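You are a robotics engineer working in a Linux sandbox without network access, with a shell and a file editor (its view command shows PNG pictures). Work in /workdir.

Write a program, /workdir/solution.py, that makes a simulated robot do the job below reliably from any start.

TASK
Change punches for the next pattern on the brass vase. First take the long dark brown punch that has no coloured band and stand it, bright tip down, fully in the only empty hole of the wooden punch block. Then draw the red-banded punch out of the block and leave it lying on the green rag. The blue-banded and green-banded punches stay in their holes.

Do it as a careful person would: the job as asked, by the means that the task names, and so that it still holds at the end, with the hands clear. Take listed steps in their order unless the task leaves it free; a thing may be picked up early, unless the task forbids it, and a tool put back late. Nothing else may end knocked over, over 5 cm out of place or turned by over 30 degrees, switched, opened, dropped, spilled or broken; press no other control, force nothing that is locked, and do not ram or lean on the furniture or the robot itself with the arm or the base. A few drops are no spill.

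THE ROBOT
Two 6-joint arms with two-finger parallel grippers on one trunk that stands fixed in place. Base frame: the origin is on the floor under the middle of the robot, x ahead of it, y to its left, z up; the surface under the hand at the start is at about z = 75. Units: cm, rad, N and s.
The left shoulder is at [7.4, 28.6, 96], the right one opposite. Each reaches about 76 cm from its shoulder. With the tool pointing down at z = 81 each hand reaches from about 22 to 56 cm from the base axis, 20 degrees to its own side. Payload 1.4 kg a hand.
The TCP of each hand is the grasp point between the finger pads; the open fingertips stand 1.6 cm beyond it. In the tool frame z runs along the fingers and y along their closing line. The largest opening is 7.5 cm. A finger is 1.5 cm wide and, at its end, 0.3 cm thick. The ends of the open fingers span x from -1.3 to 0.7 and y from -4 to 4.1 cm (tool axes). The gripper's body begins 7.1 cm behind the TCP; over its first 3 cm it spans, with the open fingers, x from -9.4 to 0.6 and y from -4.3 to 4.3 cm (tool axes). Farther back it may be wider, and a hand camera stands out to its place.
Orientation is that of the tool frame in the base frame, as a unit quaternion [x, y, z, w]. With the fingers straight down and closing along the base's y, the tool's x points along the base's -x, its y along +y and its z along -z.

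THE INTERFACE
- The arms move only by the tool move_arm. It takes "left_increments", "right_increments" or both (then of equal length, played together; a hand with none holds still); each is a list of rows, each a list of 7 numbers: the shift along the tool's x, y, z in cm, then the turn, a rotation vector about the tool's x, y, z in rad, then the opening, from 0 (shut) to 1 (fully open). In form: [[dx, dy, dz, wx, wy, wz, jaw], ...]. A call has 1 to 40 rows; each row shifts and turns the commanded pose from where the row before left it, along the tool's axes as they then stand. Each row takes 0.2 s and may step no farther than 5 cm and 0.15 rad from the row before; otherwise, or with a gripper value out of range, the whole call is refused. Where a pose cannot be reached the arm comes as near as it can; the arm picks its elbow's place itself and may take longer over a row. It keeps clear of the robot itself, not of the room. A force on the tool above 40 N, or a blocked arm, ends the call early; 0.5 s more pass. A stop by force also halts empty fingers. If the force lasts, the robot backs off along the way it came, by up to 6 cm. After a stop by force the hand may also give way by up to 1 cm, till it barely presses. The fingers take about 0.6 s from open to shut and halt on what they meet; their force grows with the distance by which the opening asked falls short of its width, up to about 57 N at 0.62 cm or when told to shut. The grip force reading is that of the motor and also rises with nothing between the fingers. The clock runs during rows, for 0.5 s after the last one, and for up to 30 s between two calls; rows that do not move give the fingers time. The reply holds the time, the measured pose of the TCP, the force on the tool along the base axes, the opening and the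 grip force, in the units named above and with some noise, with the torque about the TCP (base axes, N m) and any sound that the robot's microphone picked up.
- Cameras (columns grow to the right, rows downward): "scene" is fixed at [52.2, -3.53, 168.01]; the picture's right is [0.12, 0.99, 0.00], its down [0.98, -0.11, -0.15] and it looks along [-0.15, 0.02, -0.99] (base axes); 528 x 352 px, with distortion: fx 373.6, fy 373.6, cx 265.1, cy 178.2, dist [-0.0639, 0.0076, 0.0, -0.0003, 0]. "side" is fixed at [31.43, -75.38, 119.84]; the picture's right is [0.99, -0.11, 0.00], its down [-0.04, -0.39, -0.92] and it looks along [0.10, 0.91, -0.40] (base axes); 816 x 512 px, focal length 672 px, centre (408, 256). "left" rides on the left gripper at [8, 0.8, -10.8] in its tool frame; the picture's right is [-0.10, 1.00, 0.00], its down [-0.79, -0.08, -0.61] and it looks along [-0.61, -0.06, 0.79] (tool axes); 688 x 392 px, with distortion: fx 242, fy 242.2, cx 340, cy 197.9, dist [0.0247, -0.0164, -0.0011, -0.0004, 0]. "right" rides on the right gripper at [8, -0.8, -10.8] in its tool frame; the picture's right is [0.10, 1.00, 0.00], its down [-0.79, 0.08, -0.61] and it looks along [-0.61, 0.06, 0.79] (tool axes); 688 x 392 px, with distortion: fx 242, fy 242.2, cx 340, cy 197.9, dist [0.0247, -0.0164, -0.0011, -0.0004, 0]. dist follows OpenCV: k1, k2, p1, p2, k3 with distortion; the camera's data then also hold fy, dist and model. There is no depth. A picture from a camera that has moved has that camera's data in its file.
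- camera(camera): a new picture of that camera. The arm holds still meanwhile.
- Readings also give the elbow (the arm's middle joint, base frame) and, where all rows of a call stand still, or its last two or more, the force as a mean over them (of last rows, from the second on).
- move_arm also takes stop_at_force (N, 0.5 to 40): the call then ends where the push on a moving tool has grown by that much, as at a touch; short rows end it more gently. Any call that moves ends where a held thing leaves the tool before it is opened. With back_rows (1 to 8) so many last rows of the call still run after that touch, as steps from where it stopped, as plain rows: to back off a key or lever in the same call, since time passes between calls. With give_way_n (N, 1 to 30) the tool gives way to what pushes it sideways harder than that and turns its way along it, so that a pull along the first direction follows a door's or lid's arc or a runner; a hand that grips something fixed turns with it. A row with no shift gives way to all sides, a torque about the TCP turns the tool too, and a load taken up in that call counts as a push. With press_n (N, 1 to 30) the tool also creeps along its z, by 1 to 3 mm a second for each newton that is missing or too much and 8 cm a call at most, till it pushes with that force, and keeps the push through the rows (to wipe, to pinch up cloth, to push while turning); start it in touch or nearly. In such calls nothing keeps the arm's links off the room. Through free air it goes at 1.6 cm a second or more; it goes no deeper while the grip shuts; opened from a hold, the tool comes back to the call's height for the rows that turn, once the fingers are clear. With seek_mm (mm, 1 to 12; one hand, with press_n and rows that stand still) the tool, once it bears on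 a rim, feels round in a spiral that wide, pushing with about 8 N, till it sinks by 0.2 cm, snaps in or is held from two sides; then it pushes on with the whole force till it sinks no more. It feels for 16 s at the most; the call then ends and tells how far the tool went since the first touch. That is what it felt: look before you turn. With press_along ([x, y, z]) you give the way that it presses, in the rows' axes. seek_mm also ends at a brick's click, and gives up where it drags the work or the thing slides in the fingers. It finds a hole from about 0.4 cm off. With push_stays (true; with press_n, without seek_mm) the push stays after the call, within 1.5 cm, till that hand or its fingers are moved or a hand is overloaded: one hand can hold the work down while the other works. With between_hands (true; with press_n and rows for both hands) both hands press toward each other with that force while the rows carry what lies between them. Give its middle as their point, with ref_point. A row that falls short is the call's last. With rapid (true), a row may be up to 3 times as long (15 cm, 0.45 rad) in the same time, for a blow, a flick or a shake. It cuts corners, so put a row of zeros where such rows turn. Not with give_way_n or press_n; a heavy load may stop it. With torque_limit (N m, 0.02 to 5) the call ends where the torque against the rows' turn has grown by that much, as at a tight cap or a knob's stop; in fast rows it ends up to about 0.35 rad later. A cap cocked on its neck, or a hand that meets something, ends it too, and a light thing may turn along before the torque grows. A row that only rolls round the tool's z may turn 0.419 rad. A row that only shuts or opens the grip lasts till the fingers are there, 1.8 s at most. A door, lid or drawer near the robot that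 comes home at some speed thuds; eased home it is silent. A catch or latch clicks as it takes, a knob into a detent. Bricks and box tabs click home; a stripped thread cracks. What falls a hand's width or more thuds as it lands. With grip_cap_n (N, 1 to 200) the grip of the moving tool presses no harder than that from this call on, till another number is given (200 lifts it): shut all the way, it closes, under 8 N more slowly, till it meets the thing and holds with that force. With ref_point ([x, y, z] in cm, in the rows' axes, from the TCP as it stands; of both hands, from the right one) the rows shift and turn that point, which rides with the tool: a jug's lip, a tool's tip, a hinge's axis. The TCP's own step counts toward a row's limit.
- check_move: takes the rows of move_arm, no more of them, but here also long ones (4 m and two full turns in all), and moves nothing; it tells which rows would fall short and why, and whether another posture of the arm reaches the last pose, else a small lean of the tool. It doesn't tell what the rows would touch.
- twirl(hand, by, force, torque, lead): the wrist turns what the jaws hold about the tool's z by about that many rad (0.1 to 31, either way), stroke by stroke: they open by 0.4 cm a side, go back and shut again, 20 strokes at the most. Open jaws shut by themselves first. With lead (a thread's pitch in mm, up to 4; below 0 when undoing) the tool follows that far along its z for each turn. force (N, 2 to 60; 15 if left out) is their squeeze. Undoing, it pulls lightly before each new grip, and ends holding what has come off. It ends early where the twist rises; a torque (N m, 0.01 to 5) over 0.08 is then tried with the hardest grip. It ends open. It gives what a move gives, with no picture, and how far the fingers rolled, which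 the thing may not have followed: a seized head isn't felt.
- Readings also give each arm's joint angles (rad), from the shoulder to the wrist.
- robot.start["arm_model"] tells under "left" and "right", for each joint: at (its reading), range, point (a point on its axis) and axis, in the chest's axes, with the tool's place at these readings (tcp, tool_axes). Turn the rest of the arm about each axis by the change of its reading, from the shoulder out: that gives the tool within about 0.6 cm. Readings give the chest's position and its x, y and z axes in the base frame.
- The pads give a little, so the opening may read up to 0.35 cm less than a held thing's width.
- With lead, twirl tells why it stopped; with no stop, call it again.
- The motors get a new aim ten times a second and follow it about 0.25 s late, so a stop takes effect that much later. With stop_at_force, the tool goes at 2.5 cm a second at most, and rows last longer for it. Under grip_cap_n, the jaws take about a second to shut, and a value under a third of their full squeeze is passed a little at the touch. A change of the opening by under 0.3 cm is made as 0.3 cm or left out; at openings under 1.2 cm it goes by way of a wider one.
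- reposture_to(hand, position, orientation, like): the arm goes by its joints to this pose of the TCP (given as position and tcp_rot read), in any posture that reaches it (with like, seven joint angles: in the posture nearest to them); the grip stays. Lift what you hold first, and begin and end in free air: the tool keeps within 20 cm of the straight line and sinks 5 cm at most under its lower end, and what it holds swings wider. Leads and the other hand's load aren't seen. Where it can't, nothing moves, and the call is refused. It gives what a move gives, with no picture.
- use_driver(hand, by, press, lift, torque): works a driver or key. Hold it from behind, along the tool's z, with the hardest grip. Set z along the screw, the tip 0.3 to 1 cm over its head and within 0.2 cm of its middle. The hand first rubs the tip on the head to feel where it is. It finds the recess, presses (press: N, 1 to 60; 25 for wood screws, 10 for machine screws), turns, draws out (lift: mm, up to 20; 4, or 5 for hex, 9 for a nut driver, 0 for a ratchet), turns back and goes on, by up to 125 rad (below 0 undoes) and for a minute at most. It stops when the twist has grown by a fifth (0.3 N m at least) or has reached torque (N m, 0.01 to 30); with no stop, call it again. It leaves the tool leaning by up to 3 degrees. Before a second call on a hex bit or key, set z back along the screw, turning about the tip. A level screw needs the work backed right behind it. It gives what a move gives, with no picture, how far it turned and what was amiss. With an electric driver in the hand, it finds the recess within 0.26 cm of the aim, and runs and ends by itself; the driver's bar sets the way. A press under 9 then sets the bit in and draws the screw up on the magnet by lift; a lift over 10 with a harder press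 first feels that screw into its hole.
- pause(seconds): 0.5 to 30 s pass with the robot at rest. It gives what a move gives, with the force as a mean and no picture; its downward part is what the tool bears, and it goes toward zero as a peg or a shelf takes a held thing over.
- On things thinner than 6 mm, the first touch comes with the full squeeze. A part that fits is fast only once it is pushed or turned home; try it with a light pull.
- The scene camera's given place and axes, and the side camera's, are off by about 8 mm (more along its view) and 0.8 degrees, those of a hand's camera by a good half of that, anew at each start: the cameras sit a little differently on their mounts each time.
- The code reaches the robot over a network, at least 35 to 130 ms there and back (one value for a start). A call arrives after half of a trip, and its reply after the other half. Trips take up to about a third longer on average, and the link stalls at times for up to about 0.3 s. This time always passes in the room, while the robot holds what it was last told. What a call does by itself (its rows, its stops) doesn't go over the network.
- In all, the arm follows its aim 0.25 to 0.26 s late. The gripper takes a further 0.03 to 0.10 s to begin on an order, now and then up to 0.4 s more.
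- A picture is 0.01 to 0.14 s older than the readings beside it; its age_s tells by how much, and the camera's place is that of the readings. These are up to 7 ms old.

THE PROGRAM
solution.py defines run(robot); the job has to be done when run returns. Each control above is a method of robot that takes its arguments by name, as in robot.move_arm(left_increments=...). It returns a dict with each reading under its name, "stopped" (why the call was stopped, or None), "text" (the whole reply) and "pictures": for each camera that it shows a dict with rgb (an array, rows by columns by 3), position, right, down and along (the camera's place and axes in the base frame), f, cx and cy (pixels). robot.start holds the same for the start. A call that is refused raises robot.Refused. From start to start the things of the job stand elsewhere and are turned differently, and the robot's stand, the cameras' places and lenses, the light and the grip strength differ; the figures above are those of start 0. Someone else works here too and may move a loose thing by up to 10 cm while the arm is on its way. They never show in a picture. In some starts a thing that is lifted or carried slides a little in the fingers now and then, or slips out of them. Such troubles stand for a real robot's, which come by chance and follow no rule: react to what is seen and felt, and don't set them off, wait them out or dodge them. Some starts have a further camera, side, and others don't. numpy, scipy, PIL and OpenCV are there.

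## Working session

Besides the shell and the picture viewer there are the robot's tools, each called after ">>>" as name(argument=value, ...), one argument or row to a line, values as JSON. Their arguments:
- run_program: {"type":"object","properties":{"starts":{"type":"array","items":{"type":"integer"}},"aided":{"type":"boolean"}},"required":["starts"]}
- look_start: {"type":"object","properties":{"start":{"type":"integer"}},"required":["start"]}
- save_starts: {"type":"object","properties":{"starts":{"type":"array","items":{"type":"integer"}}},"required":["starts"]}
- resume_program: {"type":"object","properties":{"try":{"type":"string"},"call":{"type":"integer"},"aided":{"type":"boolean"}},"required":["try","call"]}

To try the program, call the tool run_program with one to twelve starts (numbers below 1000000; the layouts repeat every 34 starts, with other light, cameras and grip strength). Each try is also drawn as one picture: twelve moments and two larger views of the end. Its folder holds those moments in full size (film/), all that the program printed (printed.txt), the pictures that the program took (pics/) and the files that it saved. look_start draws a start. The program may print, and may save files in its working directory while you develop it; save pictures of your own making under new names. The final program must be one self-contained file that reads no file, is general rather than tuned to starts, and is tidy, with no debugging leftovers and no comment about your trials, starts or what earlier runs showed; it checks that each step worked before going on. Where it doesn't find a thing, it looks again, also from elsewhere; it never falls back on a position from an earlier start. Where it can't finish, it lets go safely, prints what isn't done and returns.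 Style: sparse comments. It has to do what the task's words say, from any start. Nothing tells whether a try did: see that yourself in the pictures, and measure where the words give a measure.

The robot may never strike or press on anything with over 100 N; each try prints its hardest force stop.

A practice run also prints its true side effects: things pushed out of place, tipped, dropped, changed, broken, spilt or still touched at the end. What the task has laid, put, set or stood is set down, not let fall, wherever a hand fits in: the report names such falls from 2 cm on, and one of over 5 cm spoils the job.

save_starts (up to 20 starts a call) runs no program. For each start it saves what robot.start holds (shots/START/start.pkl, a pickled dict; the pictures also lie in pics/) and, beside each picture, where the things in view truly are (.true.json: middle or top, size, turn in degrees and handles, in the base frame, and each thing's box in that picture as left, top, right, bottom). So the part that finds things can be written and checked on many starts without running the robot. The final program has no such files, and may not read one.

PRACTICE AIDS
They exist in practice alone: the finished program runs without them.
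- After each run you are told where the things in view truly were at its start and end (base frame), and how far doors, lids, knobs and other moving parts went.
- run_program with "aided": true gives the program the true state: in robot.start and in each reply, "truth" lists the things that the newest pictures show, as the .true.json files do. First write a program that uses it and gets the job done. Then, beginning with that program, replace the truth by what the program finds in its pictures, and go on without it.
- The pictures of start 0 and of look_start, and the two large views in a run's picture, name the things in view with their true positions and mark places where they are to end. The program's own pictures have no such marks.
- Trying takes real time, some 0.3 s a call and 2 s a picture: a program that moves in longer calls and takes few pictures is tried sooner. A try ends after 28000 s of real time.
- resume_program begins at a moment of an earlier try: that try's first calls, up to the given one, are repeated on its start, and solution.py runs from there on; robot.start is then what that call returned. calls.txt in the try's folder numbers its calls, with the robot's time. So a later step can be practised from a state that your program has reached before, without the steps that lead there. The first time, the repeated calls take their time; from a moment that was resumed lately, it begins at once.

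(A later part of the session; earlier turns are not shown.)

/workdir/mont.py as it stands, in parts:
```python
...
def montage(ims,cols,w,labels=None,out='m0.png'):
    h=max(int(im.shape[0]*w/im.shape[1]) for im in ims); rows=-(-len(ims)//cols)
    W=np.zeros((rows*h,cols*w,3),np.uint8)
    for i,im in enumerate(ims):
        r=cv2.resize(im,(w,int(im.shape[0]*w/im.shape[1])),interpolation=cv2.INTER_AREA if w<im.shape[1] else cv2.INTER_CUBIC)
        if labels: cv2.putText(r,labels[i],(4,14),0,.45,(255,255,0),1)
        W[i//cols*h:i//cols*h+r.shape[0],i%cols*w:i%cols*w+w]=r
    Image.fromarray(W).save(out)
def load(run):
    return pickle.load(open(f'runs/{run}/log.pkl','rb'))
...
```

>>> run_program(
  starts=[27,28,29,30,31,32,33],
)

```text
start 27: the program ran to its end; ended at 190 s after 115 calls; force stops 0; side effects: none; picture: runs/020_start27/film.png
truly, at the start (base frame, cm): dark chasing punch middle [34.3, -7.5, 75.6], turned -92.0 degrees; fourth punch block hole top [40.0, 5.2, 76.2], turned -90.0 degrees; red-banded punch middle [39.6, 18.3, 81.9], turned 45.0 degrees; green rag middle [56.6, -10.9, 76.0], its own corners [[62.9, -3.8, 75.2], [65.2, -8.6, 75.9], [54.0, -23.7, 75.4], [59.6, -11.1, 77.3]], 52% lying open; blue-banded punch middle [40.0, 13.9, 81.9], turned 88.0 degrees; green-banded punch middle [40.0, 9.7, 81.9], turned 147.0 degrees; wooden punch block middle [40.0, 12.0, 77.7], turned -90.0 degrees; brown felt dauber middle [54.0, 20.0, 77.1], turned -90.0 degrees; wooden-handled scriber middle [44.6, 33.2, 75.6], turned -87.0 degrees
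truly, at the end (base frame, cm): dark chasing punch middle [40.7, 5.8, 82.4], turned -146.0 degrees; fourth punch block hole top [40.3, 5.6, 76.2], turned -89.0 degrees; red-banded punch middle [57.0, -12.2, 75.8], turned 76.0 degrees; green rag middle [57.1, -10.5, 75.7], its own corners [[62.9, -3.1, 75.2], [65.3, -7.2, 75.1], [55.1, -23.6, 75.4], [59.0, -10.3, 77.0]], 54% lying open; wooden-handled scriber middle [44.6, 33.2, 75.6], turned -87.0 degrees; plain brass bowl middle [40.0, 62.0, 78.0], turned -90.0 degrees; blue-banded punch middle [40.1, 14.1, 81.9], turned 91.0 degrees; green-banded punch middle [40.2, 10.1, 81.9], turned 149.0 degrees; wooden punch block middle [40.2, 12.3, 77.7], turned -89.0 degrees; brown felt dauber middle [54.0, 20.0, 77.1], turned -90.0 degrees
The punches are changed.

start 28: the program ran to its end; ended at 146 s after 89 calls; force stops 0; side effects: none; picture: runs/020_start28/film.png
truly, at the start (base frame, cm): dark chasing punch middle [40.6, -13.1, 75.6], turned -170.0 degrees; fourth punch block hole top [45.0, 0.2, 76.2], turned -90.0 degrees; red-banded punch middle [44.6, 13.3, 81.9], turned 45.0 degrees; green rag middle [61.6, -15.9, 76.0], its own corners [[67.9, -8.8, 75.2], [70.2, -13.6, 75.9], [59.0, -28.7, 75.4], [64.6, -16.1, 77.3]], 52% lying open; blue-banded punch middle [45.0, 8.9, 81.9], turned 88.0 degrees; green-banded punch middle [45.0, 4.7, 81.9], turned 147.0 degrees; wooden punch block middle [45.0, 7.0, 77.7], turned -90.0 degrees; brown felt dauber middle [59.0, 15.0, 77.1], turned -90.0 degrees; wooden-handled scriber middle [49.6, 28.2, 75.6], turned -87.0 degrees
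truly, at the end (base frame, cm): dark chasing punch middle [45.5, 0.7, 82.4], turned -137.0 degrees; fourth punch block hole top [45.2, 0.4, 76.2], turned -89.0 degrees; red-banded punch middle [62.3, -17.7, 75.8], turned 67.0 degrees; green rag middle [61.7, -15.8, 75.7], its own corners [[67.8, -8.3, 75.2], [69.8, -12.8, 75.2], [58.9, -28.7, 75.4], [64.6, -15.9, 75.7]], 54% lying open; plain brass bowl middle [45.0, 57.0, 78.0], turned -90.0 degrees; wooden-handled scriber middle [49.6, 28.2, 75.6], turned -87.0 degrees; blue-banded punch middle [45.0, 9.0, 81.9], turned 91.0 degrees; green-banded punch middle [45.1, 4.9, 81.9], turned 166.0 degrees; wooden punch block middle [45.0, 7.1, 77.7], turned -89.0 degrees
The punches are changed.

start 29: the program ran to its end; ended at 149 s after 90 calls; force stops 0; side effects: none; picture: runs/020_start29/film.png
truly, at the start (base frame, cm): dark chasing punch middle [35.9, -14.0, 75.6], turned -58.0 degrees; fourth punch block hole top [45.0, 5.2, 76.2], turned -90.0 degrees; red-banded punch middle [44.6, 18.3, 81.9], turned 45.0 degrees; green rag middle [61.6, -10.9, 76.0], its own corners [[67.9, -3.8, 75.2], [70.2, -8.6, 75.9], [59.0, -23.7, 75.4], [64.6, -11.1, 77.3]], 52% lying open; blue-banded punch middle [45.0, 13.9, 81.9], turned 88.0 degrees; green-banded punch middle [45.0, 9.7, 81.9], turned 147.0 degrees; wooden punch block middle [45.0, 12.0, 77.7], turned -90.0 degrees; brown felt dauber middle [59.0, 20.0, 77.1], turned -90.0 degrees; wooden-handled scriber middle [49.6, 33.2, 75.6], turned -87.0 degrees
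truly, at the end (base frame, cm): dark chasing punch middle [45.4, 5.6, 82.4], turned -153.0 degrees; fourth punch block hole top [45.1, 5.3, 76.2], turned -89.0 degrees; red-banded punch middle [60.9, -12.6, 75.8], turned 78.0 degrees; green rag middle [61.6, -10.5, 75.7], its own corners [[67.9, -3.3, 75.2], [70.2, -8.3, 75.1], [58.1, -23.3, 75.4], [63.9, -11.0, 77.2]], 55% lying open; wooden-handled scriber middle [49.6, 33.2, 75.6], turned -87.0 degrees; plain brass bowl middle [45.0, 62.0, 78.0], turned -90.0 degrees; blue-banded punch middle [45.0, 13.9, 81.9], turned 90.0 degrees; green-banded punch middle [45.0, 9.8, 81.9], turned 139.0 degrees; wooden punch block middle [45.0, 12.0, 77.7], turned -89.0 degrees
The punches are changed.

start 30: the program ran to its end; ended at 190 s after 119 calls; force stops 0; side effects: none; picture: runs/020_start30/film.png
truly, at the start (base frame, cm): dark chasing punch middle [49.8, -11.2, 75.6], turned -63.0 degrees; fourth punch block hole top [45.0, 0.2, 76.2], turned -90.0 degrees; red-banded punch middle [44.6, 13.3, 81.9], turned 45.0 degrees; green rag middle [61.6, -15.9, 76.0], its own corners [[67.9, -8.8, 75.2], [70.2, -13.6, 75.9], [59.0, -28.7, 75.4], [64.6, -16.1, 77.3]], 52% lying open; blue-banded punch middle [45.0, 8.9, 81.9], turned 88.0 degrees; green-banded punch middle [45.0, 4.7, 81.9], turned 150.0 degrees; wooden punch block middle [45.0, 7.0, 77.7], turned -90.0 degrees; wooden-handled scriber middle [49.6, 28.2, 75.6], turned -87.0 degrees; brown felt dauber middle [59.0, 15.0, 77.1], turned -90.0 degrees
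truly, at the end (base frame, cm): dark chasing punch middle [45.5, 0.7, 82.4], turned -146.0 degrees; fourth punch block hole top [45.3, 0.5, 76.2], turned -89.0 degrees; red-banded punch middle [62.2, -17.0, 75.8], turned 71.0 degrees; green rag middle [61.8, -15.7, 75.7], its own corners [[68.2, -8.5, 75.3], [71.0, -14.3, 75.1], [57.6, -28.3, 75.4], [64.2, -15.8, 76.6]], 55% lying open; plain brass bowl middle [45.0, 57.0, 78.0], turned -90.0 degrees; wooden-handled scriber middle [49.6, 28.2, 75.6], turned -87.0 degrees; blue-banded punch middle [45.1, 9.1, 81.9], turned 92.0 degrees; green-banded punch middle [45.2, 4.9, 81.9], turned 155.0 degrees; wooden punch block middle [45.1, 7.2, 77.7], turned -89.0 degrees
The punches are changed.

start 31: the program ran to its end; ended at 139 s after 87 calls; force stops 0; side effects: none; picture: runs/020_start31/film.png
truly, at the start (base frame, cm): dark chasing punch middle [35.2, -21.2, 75.6], turned 152.0 degrees; fourth punch block hole top [45.0, 0.2, 76.2], turned -90.0 degrees; red-banded punch middle [44.6, 13.3, 81.9], turned 45.0 degrees; green rag middle [61.6, -15.9, 76.0], its own corners [[67.9, -8.8, 75.2], [70.2, -13.6, 75.9], [59.0, -28.7, 75.4], [64.6, -16.1, 77.3]], 52% lying open; green-banded punch middle [45.0, 4.7, 81.9], turned 147.0 degrees; blue-banded punch middle [45.0, 8.9, 81.9], turned 88.0 degrees; wooden punch block middle [45.0, 7.0, 77.7], turned -90.0 degrees; brown felt dauber middle [59.0, 15.0, 77.1], turned -90.0 degrees; wooden-handled scriber middle [49.6, 28.2, 75.6], turned -87.0 degrees
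truly, at the end (base frame, cm): dark chasing punch middle [45.6, 0.8, 82.4], turned -145.0 degrees; fourth punch block hole top [45.3, 0.5, 76.2], turned -89.0 degrees; red-banded punch middle [61.2, -18.1, 75.8], turned 70.0 degrees; green rag middle [61.5, -15.4, 75.8], its own corners [[67.7, -7.8, 75.2], [70.5, -13.5, 75.1], [58.2, -28.3, 75.4], [63.7, -15.1, 76.8]], 55% lying open; plain brass bowl middle [45.0, 57.0, 78.0], turned -90.0 degrees; wooden-handled scriber middle [49.6, 28.2, 75.6], turned -87.0 degrees; blue-banded punch middle [45.1, 9.1, 81.9], turned 90.0 degrees
The punches are changed.

start 32: the program ran to its end; ended at 183 s after 116 calls; force stops 0; side effects: none; picture: runs/020_start32/film.png
truly, at the start (base frame, cm): dark chasing punch middle [41.9, -13.1, 75.6], turned 9.0 degrees; fourth punch block hole top [45.0, -4.8, 76.2], turned -90.0 degrees; red-banded punch middle [44.6, 8.3, 81.9], turned 45.0 degrees; green rag middle [61.6, -20.9, 76.0], its own corners [[67.9, -13.8, 75.2], [70.2, -18.6, 75.9], [59.0, -33.7, 75.4], [64.6, -21.1, 77.3]], 52% lying open; blue-banded punch middle [45.0, 3.9, 81.9], turned 88.0 degrees; green-banded punch middle [45.0, -0.3, 81.9], turned 147.0 degrees; wooden punch block middle [45.0, 2.0, 77.7], turned -90.0 degrees; wooden-handled scriber middle [49.6, 23.2, 75.6], turned -87.0 degrees; brown felt dauber middle [59.0, 10.0, 77.1], turned -90.0 degrees
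truly, at the end (base frame, cm): dark chasing punch middle [45.4, -4.4, 82.4], turned -153.0 degrees; fourth punch block hole top [45.1, -4.7, 76.2], turned -90.0 degrees; red-banded punch middle [60.4, -22.7, 75.8], turned 67.0 degrees; green rag middle [61.7, -20.7, 75.6], its own corners [[67.7, -12.9, 75.2], [71.5, -19.5, 75.1], [58.1, -33.5, 75.4], [64.2, -20.8, 76.7]], 59% lying open; plain brass bowl middle [45.0, 52.0, 78.0], turned -90.0 degrees; wooden-handled scriber middle [49.6, 23.2, 75.6], turned -87.0 degrees
The punches are changed.

start 33: the program ran to its end; ended at 184 s after 117 calls; force stops 0; side effects: none; picture: runs/020_start33/film.png
truly, at the start (base frame, cm): dark chasing punch middle [45.6, -10.3, 75.6], turned -124.0 degrees; fourth punch block hole top [40.0, 5.2, 76.2], turned -90.0 degrees; red-banded punch middle [39.6, 18.3, 81.9], turned 45.0 degrees; green rag middle [56.6, -10.9, 76.0], its own corners [[62.9, -3.8, 75.2], [65.2, -8.6, 75.9], [54.0, -23.7, 75.4], [59.6, -11.1, 77.3]], 52% lying open; blue-banded punch middle [40.0, 13.9, 81.9], turned 88.0 degrees; green-banded punch middle [40.0, 9.7, 81.9], turned 147.0 degrees; wooden punch block middle [40.0, 12.0, 77.7], turned -90.0 degrees; brown felt dauber middle [54.0, 20.0, 77.1], turned -90.0 degrees; wooden-handled scriber middle [44.6, 33.2, 75.6], turned -87.0 degrees; dark steel dish middle [66.2, 2.6, 76.1], turned -90.0 degrees
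truly, at the end (base frame, cm): dark chasing punch middle [40.6, 5.7, 82.4], turned -144.0 degrees; fourth punch block hole top [40.3, 5.4, 76.2], turned -89.0 degrees; red-banded punch middle [56.3, -12.1, 75.8], turned 83.0 degrees; green rag middle [56.6, -10.7, 75.6], its own corners [[62.9, -3.4, 75.2], [65.6, -8.6, 75.1], [53.1, -23.4, 75.4], [58.9, -11.3, 77.2]], 55% lying open; wooden-handled scriber middle [44.6, 33.2, 75.6], turned -87.0 degrees; plain brass bowl middle [40.0, 62.0, 78.0], turned -90.0 degrees; blue-banded punch middle [40.2, 14.0, 81.9], turned 91.0 degrees; green-banded punch middle [40.2, 9.9, 81.9], turned 157.0 degrees; wooden punch block middle [40.2, 12.2, 77.7], turned -89.0 degrees; brown felt dauber middle [54.0, 20.0, 77.1], turned -90.0 degrees
The punches are changed.
```

```bash
cd /workdir; md5sum solution.py final_a.py runs/019_start20/solution.py runs/020_start33/solution.py; cat runs/0{19,20}_*/printed.txt | sort | uniq -c; ls runs/020_start33/pics | tr '\n' ' '; cat > tv2.py <<'E'
import glob,json,numpy as np,cv2,mont
from PIL import Image
def px(j,P):
    c=json.load(open(j)); c=c.get('camera',c) if isinstance(c.get('camera'),dict) else c
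    l=(np.array(P)-c['position'])@np.array([c['right'],c['down'],c['along']]).T
    return int(c['cx']+c['f']*l[0]/l[2]),int(c['cy']+c['f']*l[1]/l[2])
def crop(f,x,y,w,h):
    im=np.array(Image.open(f).convert('RGB')); im=np.pad(im,((h,h),(w,w),(0,0)))
    return np.uint8(255*(im[y+h-h//2:y+h+h//2,x+w-w//2:x+w+w//2]/255.)**.75)
B={20:(45,7),21:(50,12),22:(45,7),23:(45,12),24:(50,12),25:(45,12),26:(40,7),27:(40,12),28:(45,7),29:(45,12),30:(45,7),31:(45,7),32:(45,2),33:(40,12)}
a,b,c,L=[],[],[],[]
for d in sorted(glob.glob('runs/019_*')+glob.glob('runs/020_*')):
    n=int(d.split('start')[1]); x,y=B[n]; L.append(str(n))
    f=sorted(glob.glob(d+'/pics/*_left.png'))[-1]; a.append(crop(f,*px(f[:-3]+'json',[x,y-6.75,85]),150,150)[::-1,::-1].copy())
    f=sorted(glob.glob(d+'/pics/*_right.png'))[-1]; b.append(crop(f,*px(f[:-3]+'json',[x,y,82]),220,170)[::-1,::-1].copy())
    f=sorted(glob.glob(d+'/pics/*_scene.png'))[-1]; c.append(crop(f,*px(f[:-3]+'json',[x+16.6,y-23,76]),110,110))
mont.montage(a,7,180,L,'v_tip.png'); mont.montage(b,5,256,L,'v_block.png'); mont.montage(c,7,180,L,'v_rag.png')
E
python3 tv2.py
```

```text
d2afff828e0f6cc035803fdd64d0f7c3  solution.py
d2afff828e0f6cc035803fdd64d0f7c3  final_a.py
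d2afff828e0f6cc035803fdd64d0f7c3  runs/019_start20/solution.py
d2afff828e0f6cc035803fdd64d0f7c3  runs/020_start33/solution.py
     14 The punches are changed.
000_left.json 000_left.png 000_right.json 000_right.png 000_scene.json 000_scene.png 000_side.json 000_side.png 004_scene.json 004_scene.png 007_right.json 007_right.png 009_right.json 009_right.png 012_right.json 012_right.png 046_scene.json 046_scene.png 049_right.json 049_right.png 051_right.json 051_right.png 054_right.json 054_right.png 069_left.json 069_left.png 072_left.json 072_left.png 076_left.json 076_left.png 078_left.json 078_left.png 100_scene.json 100_scene.png 102_right.json 102_right.png 105_right.json 105_right.png 107_right.json 107_right.png 109_right.json 109_right.png 111_right.json 111_right.png 124_right.json 124_right.png 137_scene.json 137_scene.png 139_right.json 139_right.png 
```

View /workdir/v_tip.png

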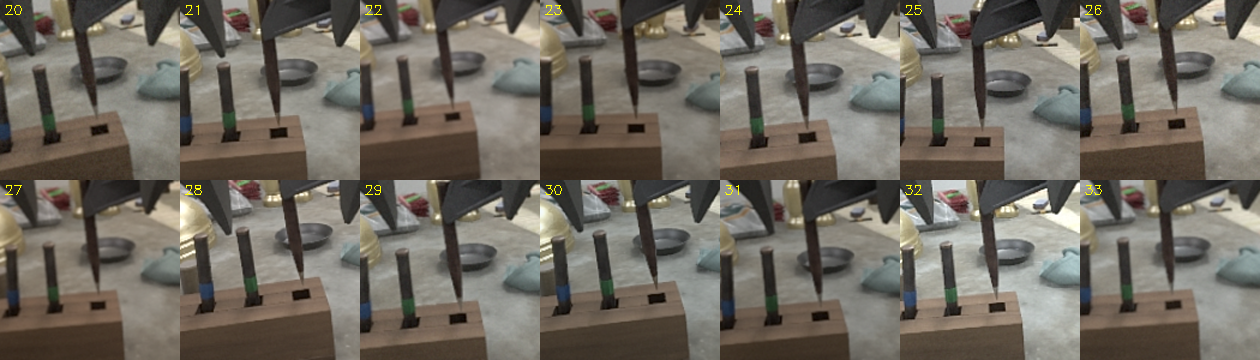

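View /workdir/v_block.png

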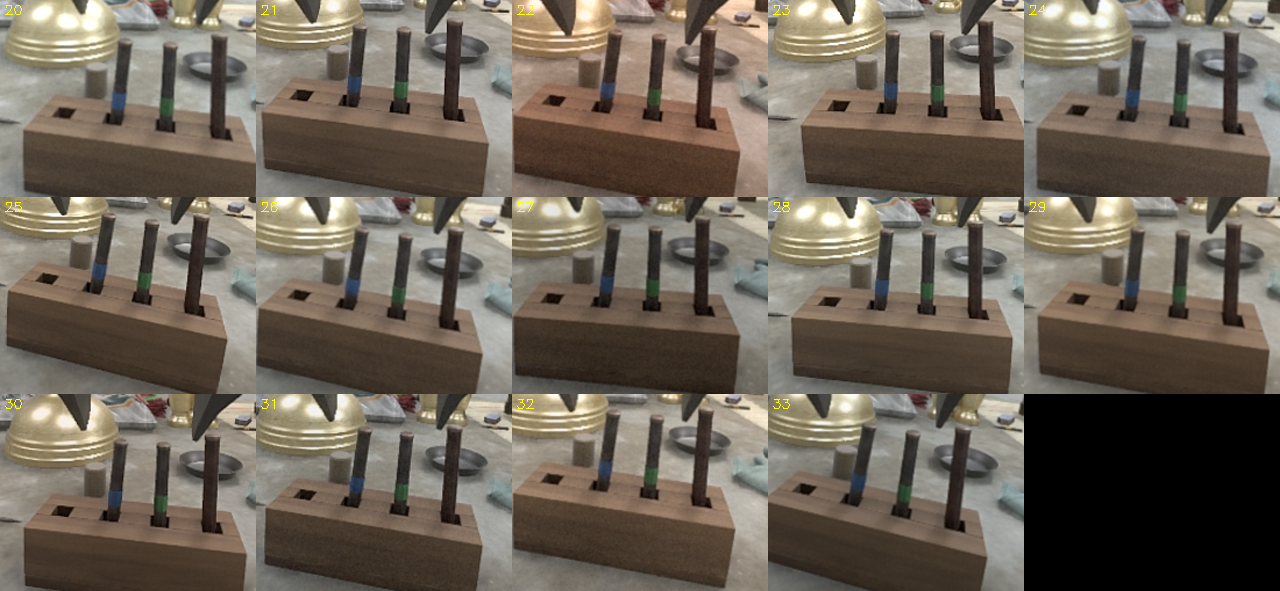

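View /workdir/v_rag.png

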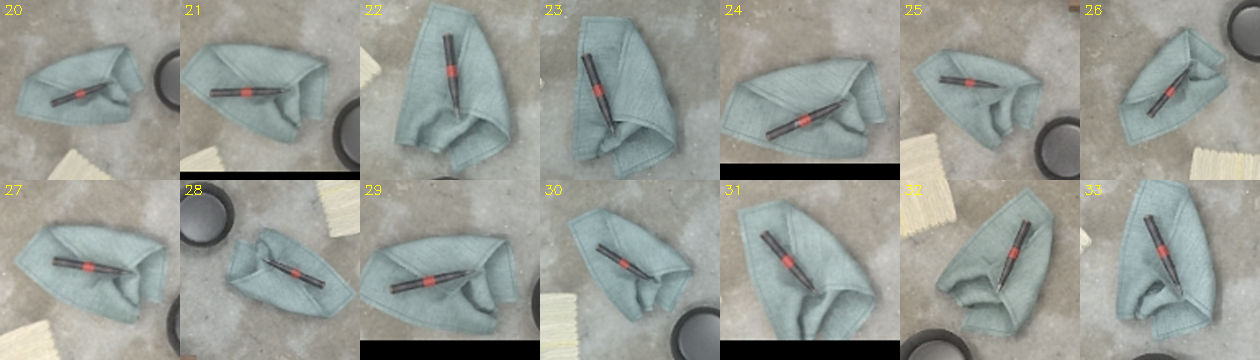

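```bash
cd /workdir && md5sum solution.py final_a.py && wc -l solution.py && grep -n "open(\|truth\|imwrite\|pickle\|\.save(" solution.py; python3 -m py_compile solution.py && echo ok
```

```text
d2afff828e0f6cc035803fdd64d0f7c3  solution.py
d2afff828e0f6cc035803fdd64d0f7c3  final_a.py
1247 solution.py
ok
```

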